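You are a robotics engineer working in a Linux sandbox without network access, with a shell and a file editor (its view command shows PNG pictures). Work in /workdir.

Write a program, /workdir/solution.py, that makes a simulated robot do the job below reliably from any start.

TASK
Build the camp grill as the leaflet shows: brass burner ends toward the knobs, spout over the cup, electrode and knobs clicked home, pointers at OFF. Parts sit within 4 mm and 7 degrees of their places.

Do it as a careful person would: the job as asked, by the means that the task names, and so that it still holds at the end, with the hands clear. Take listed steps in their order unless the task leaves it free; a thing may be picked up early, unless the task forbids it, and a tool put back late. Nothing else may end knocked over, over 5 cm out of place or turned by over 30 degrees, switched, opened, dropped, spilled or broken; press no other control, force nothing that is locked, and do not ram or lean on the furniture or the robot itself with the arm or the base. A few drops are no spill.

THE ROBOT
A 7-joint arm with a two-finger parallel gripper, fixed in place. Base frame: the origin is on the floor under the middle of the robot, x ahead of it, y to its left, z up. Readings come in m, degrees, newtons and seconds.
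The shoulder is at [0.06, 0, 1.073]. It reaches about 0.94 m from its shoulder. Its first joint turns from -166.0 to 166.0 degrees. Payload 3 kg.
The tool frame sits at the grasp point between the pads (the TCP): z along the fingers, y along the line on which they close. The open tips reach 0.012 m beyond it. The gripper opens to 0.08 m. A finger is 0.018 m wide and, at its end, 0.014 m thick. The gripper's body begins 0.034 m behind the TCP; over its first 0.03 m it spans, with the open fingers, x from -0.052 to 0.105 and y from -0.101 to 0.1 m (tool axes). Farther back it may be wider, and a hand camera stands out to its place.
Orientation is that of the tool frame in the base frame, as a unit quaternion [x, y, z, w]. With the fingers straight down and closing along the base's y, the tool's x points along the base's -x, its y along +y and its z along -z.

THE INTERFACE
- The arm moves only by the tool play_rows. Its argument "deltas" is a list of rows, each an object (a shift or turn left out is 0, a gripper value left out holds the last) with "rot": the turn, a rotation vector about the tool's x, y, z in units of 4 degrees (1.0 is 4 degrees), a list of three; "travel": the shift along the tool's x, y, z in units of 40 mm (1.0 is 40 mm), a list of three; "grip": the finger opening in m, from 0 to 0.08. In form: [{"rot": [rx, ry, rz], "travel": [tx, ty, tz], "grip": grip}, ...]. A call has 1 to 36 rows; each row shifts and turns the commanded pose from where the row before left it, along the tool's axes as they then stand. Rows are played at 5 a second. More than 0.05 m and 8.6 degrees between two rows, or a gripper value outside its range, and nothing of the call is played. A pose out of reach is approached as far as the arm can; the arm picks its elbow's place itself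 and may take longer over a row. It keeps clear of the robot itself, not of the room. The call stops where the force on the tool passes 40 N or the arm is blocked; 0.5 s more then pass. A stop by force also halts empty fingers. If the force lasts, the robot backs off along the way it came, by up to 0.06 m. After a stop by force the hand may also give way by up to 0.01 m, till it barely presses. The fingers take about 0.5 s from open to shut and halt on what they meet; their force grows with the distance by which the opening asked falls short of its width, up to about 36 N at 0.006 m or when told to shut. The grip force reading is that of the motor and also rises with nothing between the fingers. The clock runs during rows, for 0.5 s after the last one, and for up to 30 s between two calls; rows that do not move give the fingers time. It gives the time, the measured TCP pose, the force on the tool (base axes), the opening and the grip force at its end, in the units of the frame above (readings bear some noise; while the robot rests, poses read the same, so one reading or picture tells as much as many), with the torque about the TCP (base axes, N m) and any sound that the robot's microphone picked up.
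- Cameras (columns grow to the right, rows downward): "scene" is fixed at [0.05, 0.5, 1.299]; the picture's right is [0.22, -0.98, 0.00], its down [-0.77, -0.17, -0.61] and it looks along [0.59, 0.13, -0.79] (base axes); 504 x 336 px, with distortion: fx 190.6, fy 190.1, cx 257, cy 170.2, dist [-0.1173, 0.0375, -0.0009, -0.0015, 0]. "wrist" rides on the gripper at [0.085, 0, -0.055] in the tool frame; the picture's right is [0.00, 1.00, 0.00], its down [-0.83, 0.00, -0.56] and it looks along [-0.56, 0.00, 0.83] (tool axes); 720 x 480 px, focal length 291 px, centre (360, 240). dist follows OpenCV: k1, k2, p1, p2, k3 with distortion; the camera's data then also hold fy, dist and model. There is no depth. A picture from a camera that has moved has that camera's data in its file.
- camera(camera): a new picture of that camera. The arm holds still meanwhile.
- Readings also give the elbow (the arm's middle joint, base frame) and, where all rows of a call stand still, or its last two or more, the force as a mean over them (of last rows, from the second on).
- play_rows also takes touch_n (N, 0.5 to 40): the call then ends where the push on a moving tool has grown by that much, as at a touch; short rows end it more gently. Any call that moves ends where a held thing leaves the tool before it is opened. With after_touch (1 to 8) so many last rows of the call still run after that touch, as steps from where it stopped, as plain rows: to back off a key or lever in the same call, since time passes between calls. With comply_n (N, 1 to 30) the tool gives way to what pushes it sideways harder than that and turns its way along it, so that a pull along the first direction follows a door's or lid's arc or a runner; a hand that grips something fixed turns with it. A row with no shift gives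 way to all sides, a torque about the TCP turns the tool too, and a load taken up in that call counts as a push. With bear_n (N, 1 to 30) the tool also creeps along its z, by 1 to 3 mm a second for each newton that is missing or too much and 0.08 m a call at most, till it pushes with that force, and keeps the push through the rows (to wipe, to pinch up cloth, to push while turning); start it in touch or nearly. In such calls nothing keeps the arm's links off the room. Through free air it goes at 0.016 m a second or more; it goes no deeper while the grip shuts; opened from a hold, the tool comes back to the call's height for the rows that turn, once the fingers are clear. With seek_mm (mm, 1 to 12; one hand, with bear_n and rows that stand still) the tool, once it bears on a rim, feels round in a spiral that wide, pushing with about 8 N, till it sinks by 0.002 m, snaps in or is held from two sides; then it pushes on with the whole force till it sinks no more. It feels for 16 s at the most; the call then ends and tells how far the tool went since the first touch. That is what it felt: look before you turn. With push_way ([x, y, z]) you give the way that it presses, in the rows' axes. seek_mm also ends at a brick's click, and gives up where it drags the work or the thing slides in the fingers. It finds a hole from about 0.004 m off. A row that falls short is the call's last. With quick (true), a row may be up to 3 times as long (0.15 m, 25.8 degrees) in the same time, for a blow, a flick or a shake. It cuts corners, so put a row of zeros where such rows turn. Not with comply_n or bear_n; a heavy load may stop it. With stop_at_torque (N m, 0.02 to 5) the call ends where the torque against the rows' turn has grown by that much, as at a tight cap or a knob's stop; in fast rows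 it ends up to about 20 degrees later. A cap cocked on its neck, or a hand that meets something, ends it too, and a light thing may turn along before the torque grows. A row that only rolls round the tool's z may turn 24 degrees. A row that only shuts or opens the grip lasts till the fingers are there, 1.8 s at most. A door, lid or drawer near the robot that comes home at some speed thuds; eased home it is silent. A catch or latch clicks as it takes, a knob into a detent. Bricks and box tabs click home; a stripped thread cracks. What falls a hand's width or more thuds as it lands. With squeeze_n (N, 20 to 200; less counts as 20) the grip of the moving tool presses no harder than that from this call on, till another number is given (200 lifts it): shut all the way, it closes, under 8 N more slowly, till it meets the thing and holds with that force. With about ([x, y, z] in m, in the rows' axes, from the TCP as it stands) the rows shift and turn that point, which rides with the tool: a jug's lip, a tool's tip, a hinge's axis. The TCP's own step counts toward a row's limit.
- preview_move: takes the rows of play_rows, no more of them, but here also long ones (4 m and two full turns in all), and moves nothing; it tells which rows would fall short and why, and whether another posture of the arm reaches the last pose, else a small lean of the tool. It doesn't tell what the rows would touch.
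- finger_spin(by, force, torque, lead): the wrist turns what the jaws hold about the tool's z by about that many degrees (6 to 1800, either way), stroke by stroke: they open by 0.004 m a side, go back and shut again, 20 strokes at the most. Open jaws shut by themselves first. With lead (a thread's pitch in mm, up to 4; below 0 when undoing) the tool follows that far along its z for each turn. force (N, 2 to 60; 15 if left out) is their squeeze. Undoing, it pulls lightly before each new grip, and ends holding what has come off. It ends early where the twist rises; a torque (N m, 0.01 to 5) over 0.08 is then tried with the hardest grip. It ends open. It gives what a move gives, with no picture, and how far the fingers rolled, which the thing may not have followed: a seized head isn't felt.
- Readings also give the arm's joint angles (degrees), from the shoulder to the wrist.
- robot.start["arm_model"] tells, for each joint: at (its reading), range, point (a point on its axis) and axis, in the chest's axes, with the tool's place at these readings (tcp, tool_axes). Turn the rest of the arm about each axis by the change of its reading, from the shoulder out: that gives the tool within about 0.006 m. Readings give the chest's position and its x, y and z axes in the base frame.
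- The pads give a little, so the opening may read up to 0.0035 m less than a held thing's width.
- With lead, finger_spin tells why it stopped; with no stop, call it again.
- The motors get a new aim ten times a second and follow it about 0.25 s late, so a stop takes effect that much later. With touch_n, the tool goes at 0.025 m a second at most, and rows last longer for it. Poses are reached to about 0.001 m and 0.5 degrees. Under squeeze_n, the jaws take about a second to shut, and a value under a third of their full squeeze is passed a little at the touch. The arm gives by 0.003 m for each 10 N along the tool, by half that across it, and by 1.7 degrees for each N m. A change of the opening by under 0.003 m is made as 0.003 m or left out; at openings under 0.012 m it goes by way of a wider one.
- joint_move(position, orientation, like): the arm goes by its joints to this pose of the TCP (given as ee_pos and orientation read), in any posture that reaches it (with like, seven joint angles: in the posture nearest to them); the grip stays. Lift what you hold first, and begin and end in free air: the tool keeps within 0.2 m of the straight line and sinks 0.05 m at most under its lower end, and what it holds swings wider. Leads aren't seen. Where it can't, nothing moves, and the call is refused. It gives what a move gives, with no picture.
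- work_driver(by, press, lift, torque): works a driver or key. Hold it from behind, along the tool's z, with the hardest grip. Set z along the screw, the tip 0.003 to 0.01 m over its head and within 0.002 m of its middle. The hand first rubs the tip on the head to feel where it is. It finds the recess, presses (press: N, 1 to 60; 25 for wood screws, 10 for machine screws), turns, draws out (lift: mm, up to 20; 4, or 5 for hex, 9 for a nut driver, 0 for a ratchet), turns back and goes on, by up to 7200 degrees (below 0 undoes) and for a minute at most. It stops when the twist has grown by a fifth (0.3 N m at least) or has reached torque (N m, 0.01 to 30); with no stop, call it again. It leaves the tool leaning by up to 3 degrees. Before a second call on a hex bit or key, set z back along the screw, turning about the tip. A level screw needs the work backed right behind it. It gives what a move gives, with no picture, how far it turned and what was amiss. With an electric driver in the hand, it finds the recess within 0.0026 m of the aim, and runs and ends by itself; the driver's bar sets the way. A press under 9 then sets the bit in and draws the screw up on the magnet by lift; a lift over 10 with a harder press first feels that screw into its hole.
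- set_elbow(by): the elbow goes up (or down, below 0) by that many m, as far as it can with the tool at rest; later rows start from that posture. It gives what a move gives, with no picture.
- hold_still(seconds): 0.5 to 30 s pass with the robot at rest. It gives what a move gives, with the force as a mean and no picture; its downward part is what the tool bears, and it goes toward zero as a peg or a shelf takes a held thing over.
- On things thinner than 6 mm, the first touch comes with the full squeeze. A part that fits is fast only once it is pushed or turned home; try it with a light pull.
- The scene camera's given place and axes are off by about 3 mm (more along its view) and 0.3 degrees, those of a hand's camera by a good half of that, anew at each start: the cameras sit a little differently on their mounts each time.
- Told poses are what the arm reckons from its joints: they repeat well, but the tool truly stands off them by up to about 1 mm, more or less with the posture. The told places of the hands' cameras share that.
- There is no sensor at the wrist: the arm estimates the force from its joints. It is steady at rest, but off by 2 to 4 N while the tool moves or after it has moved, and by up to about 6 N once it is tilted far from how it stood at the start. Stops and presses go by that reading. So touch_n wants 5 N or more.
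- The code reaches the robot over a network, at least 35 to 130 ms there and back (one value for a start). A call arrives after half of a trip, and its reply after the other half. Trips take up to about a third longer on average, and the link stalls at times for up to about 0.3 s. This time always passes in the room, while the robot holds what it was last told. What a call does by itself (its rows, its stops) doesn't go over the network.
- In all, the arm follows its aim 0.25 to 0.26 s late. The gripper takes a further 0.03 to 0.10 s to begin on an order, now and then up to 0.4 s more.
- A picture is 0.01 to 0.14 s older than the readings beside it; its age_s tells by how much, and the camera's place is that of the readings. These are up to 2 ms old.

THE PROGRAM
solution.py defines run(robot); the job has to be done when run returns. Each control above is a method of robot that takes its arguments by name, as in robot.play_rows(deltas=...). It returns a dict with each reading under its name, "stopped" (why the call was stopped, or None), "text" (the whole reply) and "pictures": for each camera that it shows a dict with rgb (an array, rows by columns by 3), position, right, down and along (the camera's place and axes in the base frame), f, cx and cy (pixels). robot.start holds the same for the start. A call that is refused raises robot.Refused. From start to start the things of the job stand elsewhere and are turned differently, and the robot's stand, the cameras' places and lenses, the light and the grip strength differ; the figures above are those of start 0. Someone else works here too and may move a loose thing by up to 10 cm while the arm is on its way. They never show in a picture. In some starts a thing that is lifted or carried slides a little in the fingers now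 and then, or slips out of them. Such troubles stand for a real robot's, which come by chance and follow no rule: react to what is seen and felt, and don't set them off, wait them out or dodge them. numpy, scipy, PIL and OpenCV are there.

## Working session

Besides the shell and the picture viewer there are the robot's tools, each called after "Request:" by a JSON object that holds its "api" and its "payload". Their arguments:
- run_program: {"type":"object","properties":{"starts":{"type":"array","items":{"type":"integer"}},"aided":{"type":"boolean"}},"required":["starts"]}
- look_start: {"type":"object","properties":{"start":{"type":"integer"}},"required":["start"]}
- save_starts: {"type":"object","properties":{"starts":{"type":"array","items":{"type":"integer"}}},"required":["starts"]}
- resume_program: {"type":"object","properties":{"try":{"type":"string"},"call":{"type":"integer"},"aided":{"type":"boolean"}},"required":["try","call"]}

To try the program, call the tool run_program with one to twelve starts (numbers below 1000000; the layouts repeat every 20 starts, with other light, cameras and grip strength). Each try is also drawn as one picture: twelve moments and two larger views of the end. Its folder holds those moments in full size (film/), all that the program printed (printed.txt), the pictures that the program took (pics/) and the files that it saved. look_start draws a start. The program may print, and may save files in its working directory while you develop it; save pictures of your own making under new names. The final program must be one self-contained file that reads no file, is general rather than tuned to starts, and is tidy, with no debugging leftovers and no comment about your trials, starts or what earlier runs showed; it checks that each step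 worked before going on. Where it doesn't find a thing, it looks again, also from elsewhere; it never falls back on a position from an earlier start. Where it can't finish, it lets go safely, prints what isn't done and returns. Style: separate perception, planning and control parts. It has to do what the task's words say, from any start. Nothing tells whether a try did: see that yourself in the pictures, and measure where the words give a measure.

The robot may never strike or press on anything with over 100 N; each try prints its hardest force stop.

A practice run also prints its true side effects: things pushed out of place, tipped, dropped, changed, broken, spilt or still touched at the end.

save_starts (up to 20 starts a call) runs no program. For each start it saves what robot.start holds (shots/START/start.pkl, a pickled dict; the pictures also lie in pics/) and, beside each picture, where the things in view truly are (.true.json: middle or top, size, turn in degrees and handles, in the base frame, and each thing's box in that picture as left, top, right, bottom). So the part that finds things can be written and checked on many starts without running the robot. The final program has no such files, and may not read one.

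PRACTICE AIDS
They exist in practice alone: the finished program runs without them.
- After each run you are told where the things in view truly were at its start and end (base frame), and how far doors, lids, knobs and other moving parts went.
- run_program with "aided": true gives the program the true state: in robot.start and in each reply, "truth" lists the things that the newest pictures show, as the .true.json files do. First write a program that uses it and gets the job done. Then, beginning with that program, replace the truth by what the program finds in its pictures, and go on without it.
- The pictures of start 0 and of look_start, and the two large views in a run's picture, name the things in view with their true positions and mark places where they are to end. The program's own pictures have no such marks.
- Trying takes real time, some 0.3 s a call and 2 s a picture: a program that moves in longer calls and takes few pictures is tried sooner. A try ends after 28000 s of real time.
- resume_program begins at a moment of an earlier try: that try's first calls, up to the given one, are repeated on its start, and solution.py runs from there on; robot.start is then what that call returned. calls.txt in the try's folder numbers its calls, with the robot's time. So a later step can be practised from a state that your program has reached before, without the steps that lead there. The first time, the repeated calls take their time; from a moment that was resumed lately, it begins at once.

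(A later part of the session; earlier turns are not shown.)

```bash
cd /workdir && cat src/30_fit.py src/35_search.py
```

```text
# ----------------------------------------------------------------------------
# Perception: fitting the models to pictures
# ----------------------------------------------------------------------------

NOMINAL_MOUNT = frame(unit([[0, 1, 0], [-0.827, 0, -0.5623], [-0.5623, 0, 0.827]]).T, (85, 0, -55))

# Bounds of log(red / green), log(green / blue) and log(green), with the table as white.
COLOURS = {
    "dark": ((-0.15, -0.20, -4.00), (0.10, 0.08, -0.70)),
    "steel": ((-0.10, -0.12, -0.70), (0.10, 0.14, 1.00)),
    "white": ((-0.10, -0.10, -0.40), (0.12, 0.20, 1.00)),
    "red": ((0.50, -0.20, -2.00), (1.20, 0.15, -0.30)),
    "tan": ((0.12, 0.23, -1.00), (0.26, 0.42, 0.00)),
    "brass": ((0.18, 0.75, -1.30), (0.50, 2.20, 0.40)),
    "orange": ((0.25, 0.50, -0.45), (0.50, 1.20, 0.70)),
}
COLOUR_BLUR = (0.05, 0.08, 0.2)


class Lens:
    """What is learnt about the wrist camera in a run: its place on the tool and its white."""

    def __init__(self):
        self.mount = NOMINAL_MOUNT
        self.white = np.full(3, 150.0)

    def likeness(self, rgb, colour):
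        """How well raw pixel values match a named colour, from 0 to 1."""
        level = np.log((rgb + 4) / (self.white + 4)).astype(np.float32)
        features = (level[..., 0] - level[..., 1], level[..., 1] - level[..., 2], level[..., 1])
        excess = sum((np.maximum(np.maximum(low - value, value - high), 0) / blur) ** 2
                     for value, low, high, blur in zip(features, *COLOURS[colour], COLOUR_BLUR))
        return np.exp(-0.5 * excess)


class View:
    """A wrist picture with the tool's pose and the finger opening that go with it."""

    def __init__(self, picture, tool, opening, lens):
        self.rgb = np.asarray(picture["rgb"])
        self.focal = float(picture["f"])
        self.centre = np.array([picture["cx"], picture["cy"]], float) - 0.5
        self.tool, self.opening, self.lens = tool, opening, lens
        self.size = np.array(self.rgb.shape[1::-1])
        self.gain = 200.0 / max(np.percentile(self.rgb[::4, ::4], 95), 20.0)
        self.image = cv2.GaussianBlur(self.rgb.astype(np.float32) * np.float32(self.gain), (0, 0), 0.6)
        self.riders = [(finger_shape(opening, 1.2), frame())]      # what rides on the tool and hides things
        self.fresh = np.ones(self.rgb.shape[:2], np.uint8)          # the pixels whose edges count

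    @property
    def camera(self):
        return self.tool @ self.lens.mount

    def pixels(self, in_camera):
        return in_camera[..., :2] / np.maximum(in_camera[..., 2:], 1.0) * self.focal + self.centre

    def project(self, points):
        return self.pixels(apply(inverse(self.camera), points))

    def contains(self, pixels, border=4):
        return ((pixels > border) & (pixels < self.size - (border + 1, border + 14))).all(-1)

    def shows(self, points, others=()):
        """Which points of the base frame are in the picture, with nothing known in front."""
        shown = self.contains(self.project(points))
        for shape, pose in [*((shape, self.tool @ pose) for shape, pose in self.riders), *others]:
            if shown.any():
                local = inverse(pose)
                shown[shown] = ~shape.hides(apply(local, self.camera[:3, 3]), apply(local, points[shown]), 0.3)
        return shown

    def colours(self, points):
        return sample(self.image, self.project(points)[None])[0] / self.gain


def sample(image, pixels):
    return cv2.remap(image, np.ascontiguousarray(pixels, np.float32), None, cv2.INTER_LINEAR,
                     borderMode=cv2.BORDER_REPLICATE)


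def visible_edges(view, shape, pose, others=(), reach=2):
    """The model's edge points that the view should show: points, pixels, normals, indices."""
    to_camera = inverse(view.camera) @ pose
    eye = inverse(to_camera)[:3, 3]
    points, tangents = shape.edges_from(eye)
    pixels = view.pixels(apply(to_camera, points))
    along = view.pixels(apply(to_camera, points + tangents)) - pixels
    depth = apply(to_camera, points)[:, 2]
    keep = view.contains(pixels) & (np.linalg.norm(along, axis=1) * depth > 0.2 * view.focal)
    keep[:len(shape.fine)] &= ~shape.fine | (reach * depth[:len(shape.fine)] < 1.6 * view.focal)
    keep[keep] = view.fresh[tuple(np.round(pixels[keep]).astype(int).T[::-1])] > 0
    keep[keep] = view.shows(apply(pose, points[keep]), others)
    keep[keep] = ~shape.hides(eye, points[keep])
    along = unit(along[keep])
    return points[keep], pixels[keep], np.c_[-along[:, 1], along[:, 0]], np.flatnonzero(keep)


def unexplained(view, things):
    """The view without the edges that the known things account for."""
    rest = copy(view)
    rest.fresh = view.fresh.copy()
    for k, (shape, pose) in enumerate(things):
        _, pixels, normals, _ = visible_edges(view, shape, pose, things[:k] + things[k + 1:])
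        along = 4 * normals[:, ::-1] * (1, -1)
        cv2.polylines(rest.fresh, list(np.round(np.stack([pixels - along, pixels + along], 1)).astype(np.int32)), False, 0, 3)
    return rest


def nearest_edges(view, pixels, normals, reach):
    """Along each normal, the offset in pixels of the likeliest edge, and its strength."""
    steps = np.arange(-reach - 1.0, reach + 1.01, 0.5)
    line = pixels[:, None] + steps[None, :, None] * normals[:, None]
    along = np.c_[normals[:, 1], -normals[:, 0]][:, None]
    profile = sum(sample(view.image, line + k * along) for k in (-1.5, -0.5, 0.5, 1.5)) / 4
    slope = np.linalg.norm(profile[:, 2:] - profile[:, :-2], axis=2) / np.sqrt(3)
    left, middle, right = slope[:, :-2], slope[:, 1:-1], slope[:, 2:]
    merit = np.sqrt(middle) * np.exp(-(steps[2:-2] / reach) ** 2) * ((middle >= left) & (middle > right))
    best = np.arange(len(pixels)), merit.argmax(1)
    bend = np.minimum(left[best] - 2 * middle[best] + right[best], -1e-6)
    offset = steps[2:-2][best[1]] + np.clip(0.25 * (left[best] - right[best]) / bend, -0.25, 0.25)
    level = profile[:, 2:-2].mean(2)[best]
    return offset, np.where(merit[best] > 0, middle[best] * np.sqrt(120.0 / (level + 20.0)), 0.0)


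def match_edges(view, shape, pose, reach, others=()):
    """For each edge point: its place, how a shift moves it across the edge, the gap, a weight."""
    points, pixels, normals, _ = visible_edges(view, shape, pose, others, reach)
    if not len(points):
        return np.zeros((0, 3)), np.zeros((0, 3)), np.zeros(0), np.zeros(0)
    offset, strength = nearest_edges(view, pixels, normals, reach)
    seen = apply(inverse(view.camera) @ pose, points)
    slope = np.c_[normals, -(normals * seen[:, :2]).sum(1) / seen[:, 2]] * view.focal / seen[:, 2:]
    return apply(pose, points), slope @ view.camera[:3, :3].T, offset, np.clip((strength - 1.5) / 6.0, 0.0, 1.0)


def match_all(views, shape, pose, reach, others=()):
    matches = [match_edges(view, shape, pose, reach, others) for view in views]
    return [np.concatenate(column) for column in zip(*matches)]


def by_twist(points, slope, pivot):
    """How a twist of the thing in the frame pivot moves its edge points."""
    slope = slope @ pivot[:3, :3]
    return np.c_[slope, np.radians(np.cross(apply(inverse(pivot), points), slope))]


def robust_solve(matrix, offset, weight, slack, home, scale):
    """Least squares, held toward home, that discounts edges which disagree with the rest."""
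    stiffness = 1.0 / np.asarray(slack, float) ** 2
    step = np.zeros(matrix.shape[1])
    for _ in range(5):
        trust = weight / (1 + ((offset - matrix @ step) / scale) ** 2) ** 2
        normal = matrix.T @ (matrix * trust[:, None]) + np.diag(stiffness)
        step = np.linalg.solve(normal, matrix.T @ (trust * offset) + stiffness * home)
    return step


def fit_pose(views, shape, pose, slack, reaches=(6, 4, 3, 2, 2), others=(), pivot=None, anchor=None):
    """Moves the pose till the model's edges lie on those of the pictures.

    slack tells, for the six freedoms of the frame pivot, how far the thing is likely off anchor.
    """
    anchor = pose if anchor is None else anchor
    pivot = shift(*apply(anchor, shape.middle)) if pivot is None else pivot
    for reach in reaches:
        points, slope, offset, weight = match_all(views, shape, pose, reach, others)
        home = to_twist(inverse(pivot) @ anchor @ inverse(pose) @ pivot)
        step = robust_solve(by_twist(points, slope, pivot), offset, weight, slack, home, 0.5 * reach)
        pose = pivot @ from_twist(step) @ inverse(pivot) @ pose
    return pose


def edge_support(views, shape, pose, others=()):
    """The share of the edges in view that the pictures confirm, and their number."""
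    _, _, offset, weight = match_all(views, shape, pose, 2.5, others)
    agreement = np.sqrt(weight) * np.exp(-(offset / 1.2) ** 2)
    return agreement.sum() / max(len(offset), 1), len(offset)


def colour_support(views, shape, pose, others=()):
    """How well the least matching of the model's colours in view is confirmed."""
    found = {}
    for colour, points in shape.paints:
        for view in views:
            facing = points[~shape.hides(apply(inverse(pose), view.camera[:3, 3]), points, -0.8)]
            shown = apply(pose, facing)[view.shows(apply(pose, facing), others)]
            if len(shown):
                found.setdefault(colour, []).extend(view.lens.likeness(view.colours(shown), colour))
    return min((np.mean(values) for values in found.values()), default=0.0 if shape.paints else 1.0)


def support(views, shape, pose, others=(), colourless=0.4):
    """From 0 to 1, how well the pictures bear out that the thing is at this pose."""
    share, count = edge_support(views, shape, pose, others)
    in_view = min(1.0, count / min(len(shape.points) / 4, 100))
    return share * in_view * min(1.0, colourless + colour_support(views, shape, pose, others))


def calibrate(views, shape, pose):
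    """Finds the camera's place on the tool from views of a thing that stands on the table."""
    lens, count = views[0].lens, len(views)
    anchor = planar(*pose[:2, 3], TABLE_TOP, yaw_of(pose))
    told, cameras = [view.tool for view in views], [view.camera for view in views]
    for reach in (10, 8, 8, 6, 6, 5, 4, 3, 3, 2, 2, 2):
        play = (0.1, 0.1, 0.1, 0.02, 0.02, 0.02) if reach > 5 else (0.4, 0.4, 0.4, 0.05, 0.05, 0.05)
        slack = np.r_[20, 20, 0.3, 0.05, 0.05, 5, 3, 3, 3, 0.4, 0.4, 0.4, np.tile(play, count)]
        equations = []
        for number, view in enumerate(views):
            points, slope, offset, weight = match_edges(view, shape, pose, reach)
            by_camera = -by_twist(points, slope, view.camera)
            by_view = np.kron(np.eye(count)[number], by_camera)
            equations.append((np.c_[by_twist(points, slope, pose), by_camera, by_view], offset, weight))
        home = [inverse(pose) @ anchor, inverse(lens.mount) @ NOMINAL_MOUNT]
        home += [inverse(camera) @ tool @ lens.mount for camera, tool in zip(cameras, told)]
        step = robust_solve(*(np.concatenate(column) for column in zip(*equations)), slack,
                            np.concatenate([to_twist(way) for way in home]), 0.5 * reach).reshape(-1, 6)
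        pose, lens.mount = pose @ from_twist(step[0]), lens.mount @ from_twist(step[1])
        cameras = [camera @ from_twist(step[1]) @ from_twist(own) for camera, own in zip(cameras, step[2:])]
        for view, camera in zip(views, cameras):
            view.tool = camera @ inverse(lens.mount)
    return pose


def table_white(views, points):
    """The colour of the bare table: the light share of what is seen at these points."""
    colours = np.vstack([view.colours(points[view.shows(points)]) for view in views])
    level = colours.min(1)
    low, high = np.percentile(level, [65, 90])
    return np.median(colours[(level >= low) & (level <= high)], 0)
# ----------------------------------------------------------------------------
# Perception: searching a stretch of the table for a thing
# ----------------------------------------------------------------------------

class Overview:
    """Views laid flat on level planes over a square, to try a model at all its places at once."""

    DIRECTIONS = 18

    def __init__(self, views, centre, half_width, cell):
        self.views, self.cell = views, cell
        self.count = 2 * int(half_width / cell)
        self.corner = np.array(centre[:2]) - (self.count - 1) / 2 * cell
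        self.masks = [self._clear_pixels(view) for view in views]
        self.layers = {}

    @staticmethod
    def _clear_pixels(view):
        mask = np.zeros(view.rgb.shape[:2], np.float32)
        mask[3:-16, 3:-3] = 1
        for shape, pose in view.riders:
            for corners in shape.corners:
                outline = cv2.convexHull(view.project(apply(view.tool @ pose, corners)).astype(np.int32))
                cv2.fillConvexPoly(mask, outline, 0)
        return cv2.erode(mask, np.ones((5, 5))) * view.fresh

    def _flat(self, view, image, height, fineness):
        """The image on the level plane, with fineness pixels to a cell."""
        size = self.cell / fineness
        origin = self.corner - (self.cell - size) / 2
        plane = inverse(view.camera)[:3] @ [[size, 0, origin[0]], [0, size, origin[1]], [0, 0, height], [0, 0, 1]]
        lens = np.array([[view.focal, 0, view.centre[0]], [0, view.focal, view.centre[1]], [0, 0, 1]])
        flat = cv2.warpPerspective(image, lens @ plane, (self.count * fineness,) * 2,
                                   flags=cv2.INTER_LINEAR | cv2.WARP_INVERSE_MAP)
        if image.ndim == 2:
            steps = np.arange(self.count * fineness)
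            flat *= plane[2, 0] * steps + plane[2, 1] * steps[:, None] + plane[2, 2] > 40
        return flat

    def _edges(self, view, height):
        """Edge strength, from 0 to 1, as a complex number at twice the edge's angle."""
        flat = np.sqrt(self._flat(view, view.image, height, 2) + 10)
        dx, dy = (cv2.Sobel(flat, cv2.CV_32F, *order, scale=0.125) for order in ((1, 0), (0, 1)))
        xx, yy, xy = (cv2.transform(a * b, np.ones((1, 3))) for a, b in ((dx, dx), (dy, dy), (dx, dy)))
        vector = np.dstack([yy - xx, -2 * xy]) / (xx + yy + 0.15)[..., None]
        vector = cv2.resize(cv2.GaussianBlur(vector, (0, 0), 1.0), (self.count,) * 2, interpolation=cv2.INTER_AREA)
        return vector[..., 0] + 1j * vector[..., 1]

    def layer(self, colour, height):
        """The map of a colour, or of the edges where colour is None, over all views."""
        if (colour, height) not in self.layers:
            total, weights = np.zeros((self.count,) * 2, np.float32), 0.02
            for view, mask in zip(self.views, self.masks):
                weight = self._flat(view, mask, height, 1)
                if not weight.any():
                    continue
                if colour is None:
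                    found = self._edges(view, height)
                else:
                    found = view.lens.likeness(self._flat(view, view.image, height, 1) / view.gain, colour)
                total, weights = total + weight * found, weights + weight
            self.layers[colour, height] = (total / weights).astype(np.float32 if colour else np.complex64)
        return self.layers[colour, height]

    def _facing(self, colour, height, angle):
        """The same map, with only the edges that run at this angle."""
        step = 0 if colour else round(angle / np.pi * self.DIRECTIONS) % self.DIRECTIONS
        if (colour, height, step) not in self.layers:
            facing = self.layer(colour, height) * np.exp(-2j * np.pi * step / self.DIRECTIONS)
            self.layers[colour, height, step] = facing.real.astype(np.float32)
        return self.layers[colour, height, step]

    def _probes(self, shape, rest, number):
        """What a thing at rest shows from above: (colour, point, edge angle, weight)."""
        eye = apply(inverse(rest), (0, 0, 1e4))
        points, tangents = shape.edges_from(eye)
        tangents = tangents @ rest[:3, :3].T
        keep = (np.abs(tangents[:, 2]) < 0.75) & ~shape.hides(eye, points)
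        keep[:len(shape.fine)] &= ~shape.fine
        chosen = np.flatnonzero(keep)[::keep.sum() // number + 1]
        probes = [(None, apply(rest, points[k]), np.arctan2(tangents[k, 1], tangents[k, 0]), 2 / len(chosen))
                  for k in chosen]
        spots = {}
        for colour, points in shape.paints:
            for point in points[~shape.hides(eye, points, -0.8)]:
                spots.setdefault(colour, []).append(apply(rest, point))
        return probes + [(colour, point, 0.0, 1 / len(points) / len(spots))
                         for colour, points in spots.items() for point in points]

    def _yaws(self, points, span):
        radius = np.linalg.norm(points[:, :2], axis=1).max() / self.cell
        return np.linspace(0, span, int(np.radians(span) * radius / 1.5) + 4, endpoint=False)

    @staticmethod
    def _peaks(score, number):
        rows, columns = np.nonzero(score >= cv2.dilate(score, np.ones((7, 7))))
        order = np.argsort(-score[rows, columns])[:number]
        return zip(rows[order], columns[order])

    def likely_poses(self, shape, rest, span, number):
        """The best few poses of a thing that lies as in rest, turned by up to span."""
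        probes, count = self._probes(shape, rest, 120), self.count
        points = np.array([probe[1] for probe in probes])
        heights = [int(4 * round(z / 4)) for z in points[:, 2]]
        best, best_yaw = np.full((count, count), -1.0, np.float32), np.zeros((count, count))
        for yaw in self._yaws(points, span):
            score = np.zeros((count, count), np.float32)
            cells = np.round(apply(turn(z=yaw), points)[:, :2] / self.cell).astype(int)
            for (colour, _, angle, weight), (dx, dy), height in zip(probes, cells, heights):
                found = self._facing(colour, height, angle + np.radians(yaw))
                target = score[max(0, -dy):count - max(0, dy), max(0, -dx):count - max(0, dx)]
                target += np.float32(weight) * found[max(0, dy):count + min(0, dy), max(0, dx):count + min(0, dx)]
            best_yaw[score > best] = yaw
            best = np.maximum(best, score)
        return [planar(*(self.corner + self.cell * np.array([x, y])), 0, best_yaw[y, x]) @ rest
                for y, x in self._peaks(best, number)]

    def _score(self, probes, poses, yaw):
        """How well the maps bear out the probes at each of the poses."""
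        score, levels = np.zeros(len(poses), np.float32), np.arange(TABLE_TOP, TABLE_TOP + 160, 4)
        to_cells = np.diag([1 / self.cell, 1 / self.cell, 1 / 4, 1]) @ shift(*-self.corner, -TABLE_TOP)
        poses = np.float32(np.ascontiguousarray((to_cells @ poses)[:, :3].transpose(1, 2, 0)))
        for colour, point, angle, weight in probes:
            if colour not in self.layers:
                self.layers[colour] = np.array([self.layer(colour, height) for height in levels])
            x, y, z = (np.float32([*point, 1]) @ poses + 0.5).astype(np.int32)
            found = self.layers[colour].ravel().take((z * self.count + y) * self.count + x, mode="clip")
            score += np.float32(weight) * (found if colour else (found * np.complex64(np.exp(-2j * (angle + yaw)))).real)
        return score

    def fallen_poses(self, shape, rest, span, relief, settles, number):
        """The same for a thing that has come down on whatever stands there: (score, pose)."""
        rest = shift(*-apply(rest, shape.middle)) @ rest
        probes, (feet, spacing) = self._probes(shape, rest, 60), underside(shape, rest)
        spots = self.corner + self.cell * grid_of(*[np.arange(self.count)] * 2)[:, ::-1]
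        best, best_poses = np.full(len(spots), -1.0, np.float32), np.zeros((len(spots), 4, 4))
        for yaw in self._yaws(feet, span):
            poses = relief.dropped(spots, apply(turn(z=yaw), feet), spacing, settles) @ turn(z=yaw)
            score = self._score(probes, poses, np.radians(yaw))
            best_poses[score > best] = poses[score > best]
            best = np.maximum(best, score)
        cells = [y * self.count + x for y, x in self._peaks(best.reshape(self.count, -1), number)]
        return [(best[cell], best_poses[cell] @ rest) for cell in cells]


def underside(shape, rest):
    """Points a little within the outline on the underside of a thing at rest, and half their spacing."""
    size = np.ptp(apply(rest, shape.hull), axis=0)[:2]
    spacing = np.clip(np.sqrt(size.prod() / 50), 6, 24)
    points = apply(rest, shape.skin(spacing / 2))
    points[:, :2] *= np.clip(1 - (spacing + 3) / size, 0.05, 1)
    points = points[np.argsort(points[:, 2])]
    return points[np.unique(np.round(points[:, :2] / spacing), axis=0, return_index=True)[1]], int(spacing / 2)


RESTING = (6, 6, 1.5, 0.1, 0.1, 4)


def overlap(shape, a, b):
    """Whether a thing at pose b would have its middle within one at pose a."""
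    middle = apply(inverse(a) @ b, shape.middle)
    return bool(((middle > shape.hull.min(0) - 4) & (middle < shape.hull.max(0) + 4)).all())


def half_turned(shape, pose):
    pivot = shift(*apply(pose, shape.middle))
    return pivot @ turn(z=180) @ inverse(pivot) @ pose


def crowded(shape, pose, others):
    """Whether a thing at this pose would reach well into one of the others."""
    points = apply(pose, shape.middle + 0.8 * (shape.points - shape.middle))
    return any(other.touches(apply(inverse(place), points), -0.8) for other, place in others)


def ranked(views, kind, guesses, others, reach=4, slack=RESTING):
    """The guesses fitted to the views, as (support, pose), best first and each place once."""
    found = []
    for pose in guesses:
        pose = fit_pose(views, kind.shape, pose, slack, (reach, 4, 3, 2), others)
        if not crowded(kind.shape, pose, others):
            found.append((support(views, kind.shape, pose, others), pose))
    distinct = []
    for quality, pose in sorted(found, key=lambda entry: -entry[0]):
        if not any(overlap(kind.shape, better, pose) for _, better in distinct):
            distinct.append((quality, pose))
    return distinct


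def candidates(overview, kind, rests, others, number=6):
    """Where in the overview a thing of this kind may be, lying as in one of the rests."""
    guesses = [pose for rest in rests for pose in overview.likely_poses(kind.shape, rest, kind.span, number)]
    if kind.span > 180:
        guesses += [half_turned(kind.shape, pose) for pose in guesses]
    return ranked(overview.views, kind, guesses, others, 2 * overview.cell)


def resting_on(floor, shape, pose):
    """The pose, with the thing's middle over the origin and its lowest point at the height floor."""
    return shift(*-apply(pose, shape.middle)[:2], floor - apply(pose, shape.hull)[:, 2].min()) @ pose
```

```bash
cd /workdir && cat src/40_world.py src/50_kinematics.py src/70_arm.py
```

```text
# ----------------------------------------------------------------------------
# Perception: what stands where
# ----------------------------------------------------------------------------

FOUND, STILL_THERE = 0.45, 0.35
HELD_FAST, SLID = (0.3, 0.2, 0.4, 0.15, 0.15, 0.2), (0.7, 0.3, 1.0, 0.7, 1.0, 0.5)
STANDING, ASKEW, PLAY = (5, 5, 0.3, 0.05, 0.05, 4), (5, 5, 3, 3, 3, 4), (1, 1, 0.1, 0.03, 0.03, 0.3)
FALLEN = (6, 6, 6, 8, 8, 8)
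WORK_AREA = (400.0, 380.0), 620.0
GUARD_CLIPS = {LONG_GUARD: (PLATE_TRAY, [(0, 142)]), SHORT_GUARD: (BURNER_TRAY, [(-20, 142), (20, 105)])}
PACKED_IN = {PLATE: PLATE_TRAY, CUP: PLATE_TRAY, KNOB: PLATE_TRAY, ELECTRODE: PLATE_TRAY,
             SHIELD: BURNER_TRAY, BURNER: BURNER_TRAY}


@dataclass(eq=False)
class Thing:
    kind: Kind
    pose: np.ndarray
    seat: int = None            # the number of the kind's seat, once it is in place
    support: float = 0.0

    @property
    def middle(self):
        return apply(self.pose, self.kind.shape.middle)


class World:
    """The things on the table, as last seen."""

    def __init__(self):
        self.things = []

    def all(self, kind):
        return [thing for thing in self.things if thing.kind is kind]

    def one(self, kind):
        return next(iter(self.all(kind)), None)

    def loose(self, kind):
        return [thing for thing in self.all(kind) if thing.seat is None]

    def free_seats(self, kind):
        return [seat for seat in range(len(kind.seats)) if all(thing.seat != seat for thing in self.all(kind))]

    def others(self, *left_out):
        return [(thing.kind.shape, thing.pose) for thing in self.things if thing not in left_out]

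    def seat_pose(self, kind, seat):
        return self.one(FIREBOX).pose @ kind.seats[seat]

    def seated_in(self, thing):
        return [part for part in self.things if part.seat is not None and thing.kind is FIREBOX]

    def place(self, thing, pose):
        """Notes a thing's new pose; the parts in the firebox go along with it."""
        for part in self.seated_in(thing):
            part.pose = pose @ inverse(thing.pose) @ part.pose
        thing.pose = pose

    def scene(self, thing, marked=(PLATE,)):
        """The thing's shape, and what else there is. The firebox is one body with the parts in it."""
        parts, shape = self.seated_in(thing), Shape(4)
        for part in [thing, *parts]:
            shape.attach(part.kind.shape, inverse(thing.pose) @ part.pose, part is thing or part.kind in marked)
        return shape, self.others(thing, *parts)

    def refit(self, thing, views, reach=8):
        """Fits a thing anew near where it was last seen; tells whether it is there."""
        shape, others = self.scene(thing)
        guesses = [(thing.pose, 0.0)]
        if thing.kind.span > 180 and thing.seat is None and thing.kind.grips:
            guesses.append((half_turned(shape, thing.pose), 0.02))
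        slacks = [(STANDING, 0.0)] + [(ASKEW, 0.12)] * bool(thing.kind.grips)
        found = []
        for (guess, handicap), (slack, doubt) in product(guesses, slacks):
            pose = fit_pose(views, shape, guess, slack, (reach, (reach + 3) / 2, 3, 2, 2), others)
            found.append((support(views, shape, pose, others, 0.75) - doubt - handicap, pose))
        thing.support, pose = max(found, key=lambda entry: entry[0])
        if thing.support > STILL_THERE:
            self.place(thing, pose)
            if any(part.kind is PLATE for part in self.seated_in(thing)):
                self._fit_under_plate(thing, views)
        return thing.support > STILL_THERE

    def _fit_under_plate(self, firebox, views):
        """The plate has play on its posts, so in the end only the firebox's own edges count."""
        (shape, others), plate = self.scene(firebox, ()), self.one(PLATE)
        poses = [fit_pose(views, shape, firebox.pose @ shift(x, y), PLAY, (3, 2, 2), others, anchor=firebox.pose)
                 for x, y in grid_of((0, -2, 2), (0, -2, 2))]
        plate_pose = plate.pose
        self.place(firebox, max(poses, key=lambda pose: edge_support(views, shape, pose, others)[0]))
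        plate.pose = plate_pose

    def _add(self, kind, found):
        for quality, pose in found:
            if quality > FOUND and len(self.all(kind)) < kind.count:
                if not any(overlap(kind.shape, thing.pose, pose) for thing in self.all(kind)):
                    self.things.append(Thing(kind, pose))

    def find_furnishings(self, views):
        """Finds the firebox, the leaflet and the two trays, whose closed ends face away from the robot."""
        overview = Overview(views, *WORK_AREA, 4.0)
        for kind in (FIREBOX, LEAFLET):
            if not self.all(kind):
                self._add(kind, candidates(overview, kind, [shift(z=TABLE_TOP)], self.others(), 4))
        kinds = [kind for kind in (PLATE_TRAY, BURNER_TRAY) if not self.all(kind)]
        options = [candidates(overview, kind, [shift(z=TABLE_TOP)], self.others(), 4) for kind in kinds]
        choices = [choice for choice in product(*options)
                   if len(choice) < 2 or not overlap(PLATE_TRAY.shape, choice[0][1], choice[1][1])]
        best = max(choices, key=lambda choice: sum(quality for quality, _ in choice), default=())
        for kind, (quality, pose) in zip(kinds, best):
            self._add(kind, [(quality + 0.1, pose if pose[:2, 1] @ pose[:2, 3] > 0 else pose @ turn(z=180))])

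    def find_parts(self, views):
        """Looks for the parts that are missing, in and round the trays they are packed in."""
        for kind, (tray, clips) in GUARD_CLIPS.items():
            if self.all(tray) and len(self.all(kind)) < kind.count:
                guesses = [self.one(tray).pose @ shift(x, y, TRAY_FLOOR) for x, y in clips]
                self._add(kind, ranked(views, kind, guesses, self.others()))
        overviews = {tray: Overview(views, self.one(tray).pose[:3, 3], 300, 2.0)
                     for tray in (PLATE_TRAY, BURNER_TRAY) if self.all(tray)}
        for kind, tray in PACKED_IN.items():
            if tray in overviews and len(self.all(kind)) < kind.count:
                rests = [raised(rest, TABLE_TOP + TRAY_FLOOR) for rest in kind.packed]
                self._add(kind, candidates(overviews[tray], kind, rests, self.others()))

    def missing(self):
        return [kind for kind in ORDER if len(self.all(kind)) < kind.count]

    def in_view(self, thing, views):
        shape, others = self.scene(thing)
        return edge_support(views, shape, thing.pose, others)[1] > min(len(shape.points) / 2, 150)

    def find_moved(self, thing, views):
        """Looks for the firebox, a tray or the leaflet round where it stood; tells whether it was found."""
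        shape, others = self.scene(thing)
        found = candidates(Overview(views, thing.pose[:3, 3], 360, 3.0), replace(thing.kind, shape=shape),
                           [shift(z=TABLE_TOP)], others if thing.kind is FIREBOX else [])
        found = [(quality, pose) for quality, pose in found if gap(pose, thing.pose)[0] < 160 and quality > STILL_THERE]
        if found:
            pose = found[0][1]
            self.place(thing, pose @ turn(z=180 * (thing.kind.span == 180 and gap(pose, thing.pose)[1] > 90)))
        return bool(found)

    def strays(self, kind, views, centre, half_width):
        """Where a part may be that has fallen any way up on whatever is near: (support, pose), best first."""
        others, long = self.others(), np.ptp(kind.shape.hull, axis=0).max() > 100
        views = [unexplained(view, others) for view in views]
        overview, relief = Overview(views, centre, half_width, 4.0 if long else 2.5), Relief(others, 0)
        found = [entry for rest in (*kind.rests, *kind.leans) for entry in overview.fallen_poses(
            kind.shape, rest, 360, relief, long and any(rest is known for known in kind.rests), 6)]
        guesses = [pose for _, pose in sorted(found, key=lambda entry: -entry[0])[:30]]
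        return ranked(views, kind, guesses, others, 6, FALLEN)

    def take_stock(self, views):
        """Checks all that the views show. Parts that are gone are forgotten, and those knocked askew are loose."""
        for thing in sorted(self.things, key=lambda thing: bool(thing.kind.grips)):
            if self.in_view(thing, views) and not self.refit(thing, views):
                if thing.kind.grips:
                    self.things.remove(thing)
                else:
                    self.find_moved(thing, views)
            elif thing.seat is not None and not self.sits_well(thing):
                thing.seat = None

    def sits_well(self, thing):
        shape, seat = thing.kind.shape, self.seat_pose(thing.kind, thing.seat)
        angle = min(gap(thing.pose, pose)[1] for pose in turned_alike(thing.kind, seat, 2))
        return np.linalg.norm(thing.middle - apply(seat, shape.middle)) < 3.5 and angle < 6


def find_in_hand(view, shape, expected, pried):
    """How well the picture bears out a held thing, and its pose in the tool frame.

    It may have slid, and it has sagged as far as it has pried the fingers open.
    """
    if pried > 0.25:
        expected = turn(x=-4 * pried * np.sign(apply(expected, shape.middle)[1])) @ expected
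    down = -view.tool[2, :3] * (1, 0, 1)
    slides = [*(shift(*way * down) for way in (-2, 0, 2, 4, 6, 9, 12)), *(shift(way) for way in (-3, -1.5, 1.5, 3)),
              *(turn(y=angle) for angle in (-8, -4, 4, 8)), *(turn(x=angle) for angle in (-4, 4))]
    found = []
    for guess, slack, doubt in [(expected, HELD_FAST, 0.0), *((slide @ expected, SLID, 0.1) for slide in slides)]:
        pose = fit_pose([view], shape, view.tool @ guess, slack, (4, 4, 3, 2, 2), pivot=view.tool)
        found.append((support([view], shape, pose, colourless=0.75) - doubt, inverse(view.tool) @ pose))
    return max(found, key=lambda entry: entry[0])
# ----------------------------------------------------------------------------
# Planning: the arm's kinematics
# ----------------------------------------------------------------------------

class Kinematics:
    """The arm as seven turning axes; works on many postures at once."""

    def __init__(self, model, chest):
        self.zero = np.array(model["at"], float)
        self.low, self.high = np.array(model["range"], float).T
        self.axes = unit(model["axis"])
        self.anchors = 1000 * (np.array(model["point"]) + chest)
        rotation = Rotation.from_matrix(np.array(model["tool_axes"]).T).as_matrix()
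        self.home = frame(rotation, 1000 * (np.array(model["tcp"]) + chest))
        self.cross = np.cross(np.eye(3)[None], self.axes[:, None])

    def forward(self, joints):
        """Tool poses, and a point on each joint's axis with its direction."""
        angles = np.radians(np.atleast_2d(joints) - self.zero)
        rotation = np.tile(np.eye(3), (len(angles), 1, 1))
        position = np.zeros((len(angles), 3))
        anchors, axes = [], []
        for k in range(7):
            anchors.append(rotation @ self.anchors[k] + position)
            axes.append(rotation @ self.axes[k])
            angle = angles[:, k, None, None]
            cross = self.cross[k]
            rotation = rotation @ (np.eye(3) + np.sin(angle) * cross + (1 - np.cos(angle)) * (cross @ cross))
            position = anchors[-1] - rotation @ self.anchors[k]
        poses = np.tile(np.eye(4), (len(angles), 1, 1))
        poses[:, :3, :3] = rotation @ self.home[:3, :3]
        poses[:, :3, 3] = rotation @ self.home[:3, 3] + position
        return poses, np.stack(anchors, 1), np.stack(axes, 1)

    def refine(self, targets, joints, steps=40, margin=3.0):
        """Joint angles for the targets near the given ones, and how far each falls short."""
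        targets, joints = np.asarray(targets), np.array(joints, float)
        for step in range(steps + 1):
            poses, anchors, axes = self.forward(joints)
            swing = Rotation.from_matrix(targets[:, :3, :3] @ poses[:, :3, :3].transpose(0, 2, 1)).as_rotvec()
            error = np.c_[(targets[:, :3, 3] - poses[:, :3, 3]) / 300, swing]
            if step == steps:
                return joints, 300 * np.linalg.norm(error, axis=1)
            jacobian = np.concatenate([np.cross(axes, poses[:, None, :3, 3] - anchors) / 300, axes], 2)
            room = np.minimum(joints - self.low, self.high - joints) - margin
            give = np.clip(room / 15, 0.05, 1.0)[:, :, None] * jacobian
            solver = give @ np.linalg.inv(jacobian.transpose(0, 2, 1) @ give + 1e-3 * np.eye(6))
            wish = np.zeros_like(joints)
            if step < steps - 10:
                wish[:, 2] = -0.3 * np.radians(joints[:, 2])
                wish += np.radians(np.clip(self.low + 25 - joints, 0, None) - np.clip(joints - self.high + 25, 0, None))
            change = wish + (solver @ (error - (wish[:, None] @ jacobian)[:, 0])[:, :, None])[:, :, 0]
            change /= np.maximum(1, np.abs(change).max(1, keepdims=True) / 0.35)
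            joints = np.clip(joints + np.degrees(change), self.low + margin, self.high - margin)

    def solve(self, targets):
        """Elbow-up postures for the targets, and how far each falls short."""
        targets = np.asarray(targets)
        offset = targets[:, :3, 3] - 200 * targets[:, :3, 2] - self.anchors[0]
        seeds = np.tile([0.0, 15, 0, 115, 0, 50, 0], (len(targets), 1))
        seeds[:, 0] = np.degrees(np.arctan2(offset[:, 1], offset[:, 0]))
        heading = np.degrees(np.arctan2(-targets[:, 0, 1], targets[:, 1, 1]))
        middle = (self.low[6] + self.high[6]) / 2
        seeds[:, 6] = np.clip(middle + wrap(seeds[:, 0] - heading - middle), self.low[6] + 5, self.high[6] - 5)
        return self.refine(targets, seeds)

    def strain(self, joints):
        """Zero for an easy posture; grows near the joints' ends and at full stretch."""
        room = np.minimum(joints - self.low, self.high - joints)
        cramped = (np.clip(1 - room / 20, 0, None) ** 2).sum(-1)
        stretched = np.clip((55 - joints[..., 3]) / 20, 0, None) ** 2
        return cramped + stretched + 0.3 * (joints[..., 2] / 60) ** 2 + 0.1 * (joints[..., 6] / 180) ** 2
# ----------------------------------------------------------------------------
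# Control: the robot's tools in mm and degrees
# ----------------------------------------------------------------------------

class Trouble(Exception):
    """A step did not go as it should."""


class Dropped(Trouble):
    """The held thing left the fingers."""


def row_between(a, b):
    twist = to_twist(inverse(a) @ b)
    return {"travel": (twist[:3] / 40).tolist(), "rot": (twist[3:] / 4).tolist()}


class Arm:
    """Moves the tool along poses, works the fingers and takes pictures."""

    def __init__(self, robot):
        self.robot = robot
        self.kinematics = Kinematics(robot.start["arm_model"], robot.start["chest position"])
        self.lens = Lens()
        self.camera_offsets = []
        self.clicks = 0
        self._note(robot.start)

    def _note(self, reply):
        self.reply = reply
        rotation = Rotation.from_quat(reply["orientation"]).as_matrix()
        self.pose = frame(rotation, 1000 * np.array(reply["ee_pos"]))
        self.joints = np.array(reply["joint angles"], float)
        self.opening = 1000 * reply["gripper_width"]
        self.force = np.array(reply["contact_force"], float)
        self.stopped = reply["stopped"]
        self.clicks += any(sound in str(reply.get("heard")) for sound in ("click", "snap"))

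    def play(self, rows, **options):
        """Plays the rows; tells whether they ran to their end."""
        for first in range(0, len(rows), 36):
            self._note(self.robot.play_rows(deltas=rows[first:first + 36], **options))
            if "left the tool" in str(self.stopped):
                raise Dropped("a part slipped from the fingers")
            if self.stopped:
                return False
        return True

    def rows(self, poses, step, start=None):
        """Rows of at most step mm through the poses."""
        rows, last = [], self.pose if start is None else start
        for pose in poses:
            distance, angle = gap(last, pose)
            count = int(max(distance / step, angle / 8.3)) + 1
            between = [blend(last, pose, k / count) for k in range(count + 1)]
            rows += [row_between(a, b) for a, b in zip(between[:-1], between[1:])]
            last = pose
        return rows

    def move(self, pose, step=20.0, **options):
        return self.play(self.rows([pose], step), **options)

    def can_follow(self, poses):
        rows = [row_between(a, b) for a, b in zip([self.pose, *poses], poses)]
        return "row" not in str(self.robot.preview_move(deltas=rows).get("would fall short"))

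    def take_route(self, route, goal):
        """Up to the route, along it and down to the goal, with a pause at each corner."""
        rise, fall = (abs(a[2, 3] - b[2, 3]) > 3 for a, b in ((self.pose, route[0]), (route[-1], goal)))
        return self.play(self.rows(route[:1], 18) + [{}] * int(rise) + self.rows(route[1:], 35, route[0])
                         + [{}] * int(fall) + self.rows([goal], 18, route[-1]))

    def raise_elbow(self):
        self._note(self.robot.set_elbow(by=0.25))

    def set_fingers(self, opening, **options):
        self.play([{"grip": float(np.clip(opening, 0, 80)) / 1000}], **options)

    def rest(self, seconds=0.5):
        self._note(self.robot.hold_still(seconds=seconds))

    def look(self):
        """A wrist picture. Its camera data tell the tool's pose more finely than the readings."""
        self.rest()
        picture = self.robot.camera(camera="wrist")["pictures"]["wrist"]
        axes = np.array([picture["right"], picture["down"], picture["along"]]).T
        camera = frame(Rotation.from_matrix(axes).as_matrix(), 1000 * np.array(picture["position"]))
        tool = camera @ inverse(NOMINAL_MOUNT)
        self.camera_offsets.append(tool[:3, 3] - self.pose[:3, 3])
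        self.pose = shift(*-np.mean(self.camera_offsets, 0)) @ tool
        return View(picture, self.pose, self.opening, self.lens)
```

```bash
cd /workdir && cat src/60_planner.py
```

```text
# ----------------------------------------------------------------------------
# Planning: grips, viewpoints and routes
# ----------------------------------------------------------------------------

RELEASE_GAP = 3.5
FINGER_PLAY = {14: 0.0, 9: 0.2, 5: 0.6, 3: 1.2}     # spare opening before a grip, and its cost


@dataclass(eq=False)
class Place:
    """Where a part may be put: a seat, or a stopover from which it can be gripped better."""
    host: Thing
    local: np.ndarray
    entry: float = 0.0
    seat: int = None
    cost: float = 0.0

    @property
    def pose(self):
        return self.host.pose @ self.local


@dataclass
class Plan:
    """How to take a part and where to put it, or else the way to slide it free."""
    grip: Grip
    opening: float
    cost: float
    place: Place = None
    way: list = None


def way_out(tool):
    """The steepest direction in which open fingers can leave what lies between them."""
    return unit(UP - tool[2, 1] * tool[:3, 1] - 1e-3 * tool[:3, 2])


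def steepness(tools):
    """The cost of tool poses that are not upright; most of it goes to jaws that don't close level."""
    return (1 + tools[..., 2, 2]) + 3 * np.abs(tools[..., 2, 1])


def heading_of(tool):
    return np.degrees(np.arctan2(-tool[0, 1], tool[1, 1]))


def spread(toll, start):
    """The least sum of tolls from the start to each cell of a grid."""
    distance = np.full(toll.shape, np.inf)
    distance[start] = 0
    for _ in range(max(toll.shape)):
        distance = np.minimum(distance, minimum_filter(distance, 3) + toll)
        for axis in range(toll.ndim):
            distance = np.minimum(distance, minimum_filter(distance, np.eye(toll.ndim, dtype=int)[axis] * 2 + 1) + 0.7 * toll)
    return distance


def trace_back(distance, end):
    """The cells from the start to the end."""
    way = [np.array(end)]
    while distance[tuple(way[0])] > 0:
        near = np.clip(way[0] + grid_of(*[(-1, 0, 1)] * distance.ndim).astype(int), 0, np.array(distance.shape) - 1)
        way.insert(0, near[distance[tuple(near.T)].argmin()])
    return way


class Planner:
    """Chooses tool poses that the arm reaches and that keep the hand clear of things."""

    def __init__(self, kinematics, world):
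        self.kinematics, self.world = kinematics, world
        self.hand, self.coarse_hand = hand_shape().skin(4), hand_shape().skin(14)
        self.shut_fingers = finger_shape(0.1).skin(2)

    def relief(self, *left_out):
        return Relief(self.world.others(*left_out), yaw_of(self.world.one(FIREBOX).pose))

    def fingers(self, opening):
        return self.shut_fingers + np.sign(self.shut_fingers[:, 1:2]) * (0, opening / 2, 0)

    def body(self, opening, load=None):
        """Points on all that travels with the tool; load is a shape with its pose in the tool frame."""
        points = [self.coarse_hand, self.fingers(opening)[::12]]
        return np.vstack(points + ([apply(load[1], load[0].skin(12))] if load else []))

    def finger_risk(self, relief, poses, opening):
        rooms = relief.room(poses, self.fingers(opening), 0, 1, 2, 4)
        return np.where(rooms[0] < 0.4, np.inf, np.dot((1.0, 0.6, 0.3), np.array(rooms[1:]) < 0.4))

    def hand_risk(self, relief, poses):
        near, far = relief.room(poses, self.hand, 2, 7)
        return np.where(near < 1.5, np.inf, np.clip(1 - far / 8, 0, 1))

    def effort(self, relief, poses):
        """Postures for the poses and their strain, which is endless where the arm can't go."""
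        joints, short = self.kinematics.solve(poses)
        _, anchors, _ = self.kinematics.forward(joints)
        blocked = short > 0.5
        for share in (0.0, 0.3, 0.6):
            link = anchors[:, 4] + share * (anchors[:, 3] - anchors[:, 4])
            blocked |= relief.room([shift(*point) for point in link], [(0, 0, 0)], 70)[0] < 75
        return joints, np.where(blocked, np.inf, self.kinematics.strain(joints))

    def _rate(self, relief, poses, costs):
        """Adds the hand's risk and the arm's strain to the costs; also gives the postures."""
        costs = np.where(poses[:, 2, 2] > 0.1, np.inf, costs)
        joints = np.zeros((len(poses), 7))
        for measure in ("hand", "arm"):
            good = np.isfinite(costs)
            if good.any() and measure == "hand":
                costs[good] += self.hand_risk(relief, poses[good])
            elif good.any():
                joints[good], strain = self.effort(relief, poses[good])
                costs[good] += strain + self.effort(relief, shift(z=70) @ poses[good])[1]
        return costs, joints

    def _rate_grips(self, relief, holds, costs):
        """The same for pairs of a part's pose and a grip, both at rest and tipped up."""
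        if any(grip.tilt for _, grip in holds):
            costs = self._rate(relief, np.array([raised(pose @ tipped(grip.tilt) @ grip.tool, 30)
                                                 for pose, grip in holds]), costs)[0]
        return self._rate(relief, np.array([pose @ grip.tool for pose, grip in holds]), costs)

    def usable(self, thing, grips):
        """The likeliest grips that come from above as the thing now lies, and don't run into it."""
        def clear(grip):
            shape, way = thing.kind.shape, way_out(thing.pose @ grip.tool) @ thing.pose[:3, :3]
            fingers = apply(grip.tool, self.fingers(grip.width + 3)[::5])
            return not shape.touches(apply(grip.tool, self.hand), 3) and (
                shape.touches(fingers, 0) or not any(shape.touches(fingers + back * way, 0) for back in (8, 16, 30)))

        grips = sorted((grip for grip in grips if (thing.pose @ grip.tool)[2, 2] < -0.25),
                       key=lambda grip: grip.cost + steepness(thing.pose @ grip.tool))
        return [grip for grip in grips[:240] if clear(grip)]

    def picks(self, relief, thing, grips):
        """The grips that can be had where the thing lies: (grip, opening, cost, posture)."""
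        grips = self.usable(thing, grips)
        if not grips:
            return []
        tools = np.array([thing.pose @ grip.tool for grip in grips])
        options = np.array([[self.finger_risk(relief, [tool], min(grip.width + play, 80))[0] + cost
                             for play, cost in FINGER_PLAY.items()] for grip, tool in zip(grips, tools)])
        options[np.isinf(options[:, -1])] = np.inf
        openings = np.array(list(FINGER_PLAY))[options.argmin(1)] + [grip.width for grip in grips]
        costs = options.min(1) + steepness(tools) + [grip.cost for grip in grips]
        costs, joints = self._rate_grips(relief, [(thing.pose, grip) for grip in grips], costs)
        return [pick for pick in zip(grips, openings, costs, joints) if np.isfinite(pick[2])]

    def plans(self, relief, picks, places):
        """Yields the ways to put a part at one of the places after one of the picks, about best first."""
        pairs = [(pick, place, place.pose @ pick[0].tool) for pick, place in product(picks, places)]
        pairs = sorted(((pick[2] + place.cost + steepness(tool), pick, place, tool) for pick, place, tool in pairs
                        if tool[2, 2] < 0.1), key=lambda pair: pair[0])
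        for first in range(0, len(pairs), 500):
            costs, picks, places, tools = zip(*pairs[first:first + 500])
            costs = [cost + self.finger_risk(relief, [tool], pick[0].width + RELEASE_GAP)[0]
                     for cost, pick, tool in zip(costs, picks, tools)]
            costs, joints = self._rate_grips(relief, [(place.pose, pick[0]) for pick, place in zip(picks, places)], costs)
            costs += np.abs(joints - [pick[3] for pick in picks])[:, 4:].sum(1) / 300
            for k in np.argsort(costs)[:np.isfinite(costs).sum()]:
                yield Plan(*picks[k][:2], costs[k], places[k])

    def seating(self, thing, relief=None):
        """The best plan that takes the thing straight to a free seat, if there is one."""
        kind, relief = thing.kind, relief or self.relief(thing)
        seats = [Place(self.world.one(FIREBOX), pose, kind.entry, seat) for seat in self.world.free_seats(kind)
                 for pose in turned_alike(kind, kind.seats[seat])]
        return next(self.plans(relief, self.picks(relief, thing, kind.grips), seats), None)

    def stands(self, relief, thing):
        """The stands on the grill from which the thing could go on to a seat."""
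        kind, firebox = thing.kind, self.world.one(FIREBOX)
        onward = [(stand, self.seating(Thing(kind, firebox.pose @ stand), relief)) for stand in kind.stands]
        return [Place(firebox, pose, 9, cost=plan.cost) for stand, plan in onward if plan
                for pose in turned_alike(kind, stand)]

    def open_spots(self, relief, thing):
        """For each tray and the plate, the point of its floor with the most room round it."""
        for host in self.world.things:
            if host.kind.floor and host is not thing and tilt_of(host.pose) < 3:
                points = grid_of(*np.outer(host.kind.shape.hull.max(0)[:2], np.linspace(-0.7, 0.7, 9)), (host.kind.floor,))
                rooms = relief.room([host.pose @ shift(*point) for point in points], [(0, 0, 2)], 20, 30, 40, 55, 70)
                yield host, points[((rooms > 0).sum(0) - np.hypot(*points.T[:2]) / 200).argmax()]

    def lay_downs(self, relief, thing):
        """Open places where the thing can be let go so that it comes to rest as near upright as may be."""
        shape, turns = thing.kind.shape, []
        rests = [(thing.pose[:3, :3] @ rest[2, :3], round(tilt_of(rest))) for rest in thing.kind.rests]
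        for tilt in {tilt for _, tilt in rests if tilt < tilt_of(thing.pose) + 30}:
            top = max((top for top, its_tilt in rests if its_tilt == tilt), key=lambda top: top[2])
            angle = np.degrees(np.arccos(np.clip(top[2], -1, 1)))
            for short in (0, 14, 28)[:1 + 2 * int(angle > 45)]:
                pose = turn(*unit(np.cross(top, UP)) * (angle - short)) @ thing.pose
                turns.append((turn(z=-yaw_of(pose)) @ pose, tilt / 12 + short / 12))
        places = [Place(host, shift(*spot[:2]) @ resting_on(spot[2], shape, turn(z=yaw) @ pose), cost=cost)
                  for host, spot in self.open_spots(relief, thing) for pose, cost in turns for yaw in ALL_ROUND]
        rooms = relief.room([place.pose for place in places], shape.skin(10), 6)[0] if places else []
        return [place for place, room in zip(places, rooms) if room > -2]

    def best_plan(self, thing):
        """Straight to a seat with a roomy grip if that can be; else a slide, a tight grip or a stopover."""
        kind, relief = thing.kind, self.relief(thing)
        plan = self.seating(thing, relief)
        if plan is None or plan.opening < plan.grip.width + 5:
            plan = self.slide(relief, thing) or plan
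        if plan is None and kind.stands:
            grips = kind.grips if kind.round else [*kind.grips, *kind.spare_grips]
            plan = next(self.plans(relief, self.picks(relief, thing, grips), self.stands(relief, thing)), None)
        if plan is None:
            picks = self.picks(relief, thing, [*kind.grips, *kind.spare_grips])
            plan = next(self.plans(relief, picks, self.lay_downs(relief, thing)), None)
        return plan

    def slide(self, relief, thing):
        """For a hemmed-in thing: where to press on it, and its way to a place where it can be gripped."""
        presses = self.usable(thing, thing.kind.presses)
        if not presses:
            return None
        steps = np.arange(-30, 31) * 3.5
        moves, size = grid_of(steps, steps, (0,)), (len(steps),) * 2
        poses = np.array([shift(*move) @ thing.pose for move in moves])
        skin = thing.kind.shape.skin(14) + 2 * thing.pose[2, :3]
        rubbing = np.dot((60, 6, 1), np.array(relief.room(poses, skin, 0, 1, 4)) < 0)
        near = (rubbing < 60) | (np.linalg.norm(moves, axis=1) < 6)
        start, ways = (30, 30), []
        for press in presses:
            toll = np.full(len(poses), np.inf)
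            clear = relief.room(poses[near] @ press.tool, self.body(press.width), 2)[0] > 0
            toll[near] = np.where(clear, 1 + rubbing[near], np.inf)
            toll = toll.reshape(size)
            if not np.isfinite(toll[start] + self._rate(relief, (thing.pose @ press.tool)[None], [0.0])[0][0]):
                continue
            distance = spread(toll, start)
            behind = moves[:, :2] @ (thing.middle - (thing.pose @ press.tool)[:3, 3])[:2] > -1
            reached = np.flatnonzero(np.isfinite(distance.ravel()) & (rubbing < 6) & behind)
            total = distance.ravel()[reached] + self._cramp(relief, thing, poses[reached])
            for end in reached[np.argsort(total)[:40:8]]:
                if self.seating(Thing(thing.kind, poses[end]), relief):
                    way = trace_back(distance, np.unravel_index(end, size))
                    way = [inverse(thing.pose) @ poses[np.ravel_multi_index(cell, size)] for cell in way]
                    ways.append(Plan(press, press.width, total[reached == end][0], way=way))
                    break
            if len(ways) > 1:
                break
        return min(ways, key=lambda plan: plan.cost, default=None)

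    def _cramp(self, relief, thing, poses):
        """For each pose of the thing, how little room its easiest grips would have."""
        best = np.full(len(poses), np.inf)
        for grip in self.usable(thing, thing.kind.grips)[:3]:
            rooms = relief.room(poses @ grip.tool, self.body(grip.width + 5), 1, 3, 6, 10)
            best = np.minimum(best, np.dot((1000, 40, 15, 5), np.array(rooms) < 0.3))
        return best

    def viewpoint(self, point, distance, heading, body, pitch=-12):
        """A free tool pose with the point in clear view, as near as may be to the wishes."""
        relief = self.relief()
        ray = NOMINAL_MOUNT[:3, :3] @ unit((0, -0.15, 1))
        wishes = grid_of(np.arange(-180, 180, 15), (0, -15, 15, 30), (0, 30, 70, 120))
        poses = np.array([shift(*point) @ tool_down(heading + turned, pitch + leaned)
                          @ shift(*(-NOMINAL_MOUNT[:3, 3] - (distance + back) * ray)) for turned, leaned, back in wishes])
        costs = np.abs(wishes) @ (1 / 45, 1 / 25, 1 / 40) + self.effort(relief, poses)[1]
        costs[relief.room(poses, body, 15)[0] < 15] = np.inf
        return poses[costs.argmin()] if np.isfinite(costs.min()) else None

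    def lookout(self, pose, way, body):
        """The pose, drawn along way as far as is free, so that the camera sees past the hanging plate."""
        relief = self.relief()
        poses = np.array([shift(*step * way) @ pose for step in (130, 110, 90, 70)])
        free = np.isfinite(self.effort(relief, poses)[1]) & (relief.room(poses, body, 15)[0] > 12)
        return poses[free.argmax()] if free.any() else pose

    def routes(self, start, joints, goal, body, relief):
        """Ways from start to goal, lowest first: straight up, across above all things, straight down."""
        goal_joints = self.kinematics.solve([goal])[0][0]
        expected = (goal_joints - joints) @ (1, 0, 1, 0, 0, 0, -1)
        swing = expected + wrap(heading_of(goal) - heading_of(start) - expected)
        unswung = frame(turn(z=-swing)[:3, :3] @ goal[:3, :3], goal[:3, 3])
        distance, angle = gap(start, unswung)
        shares = np.linspace(0, 1, int(np.clip(max(distance / 20, (angle + abs(swing)) / 8), 2, 30)) + 1)
        inward = unit((self.kinematics.anchors[0] - (start + goal)[:3, 3] / 2) * (1, 1, 0))
        routes = []
        for bow in (0, 80, -80, 160):
            poses = np.array([blend(start, unswung, share) for share in shares])
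            poses[:, :3, :3] = [turn(z=share * swing)[:3, :3] for share in shares] @ poses[:, :3, :3]
            poses[:, :3, 3] += np.outer(bow * np.sin(np.pi * shares), inward)
            lack = 12 - relief.room(poses, body, 15)[0]
            level = np.where(lack > 0, poses[:, 2, 3] + lack, 0).max()
            poses[:, 2, 3] = np.maximum(poses[:, 2, 3], level)
            routes.append((poses[:, 2, 3].mean() + abs(bow) / 3, list(poses)))
        return [poses for _, poses in sorted(routes, key=lambda route: route[0])]
```

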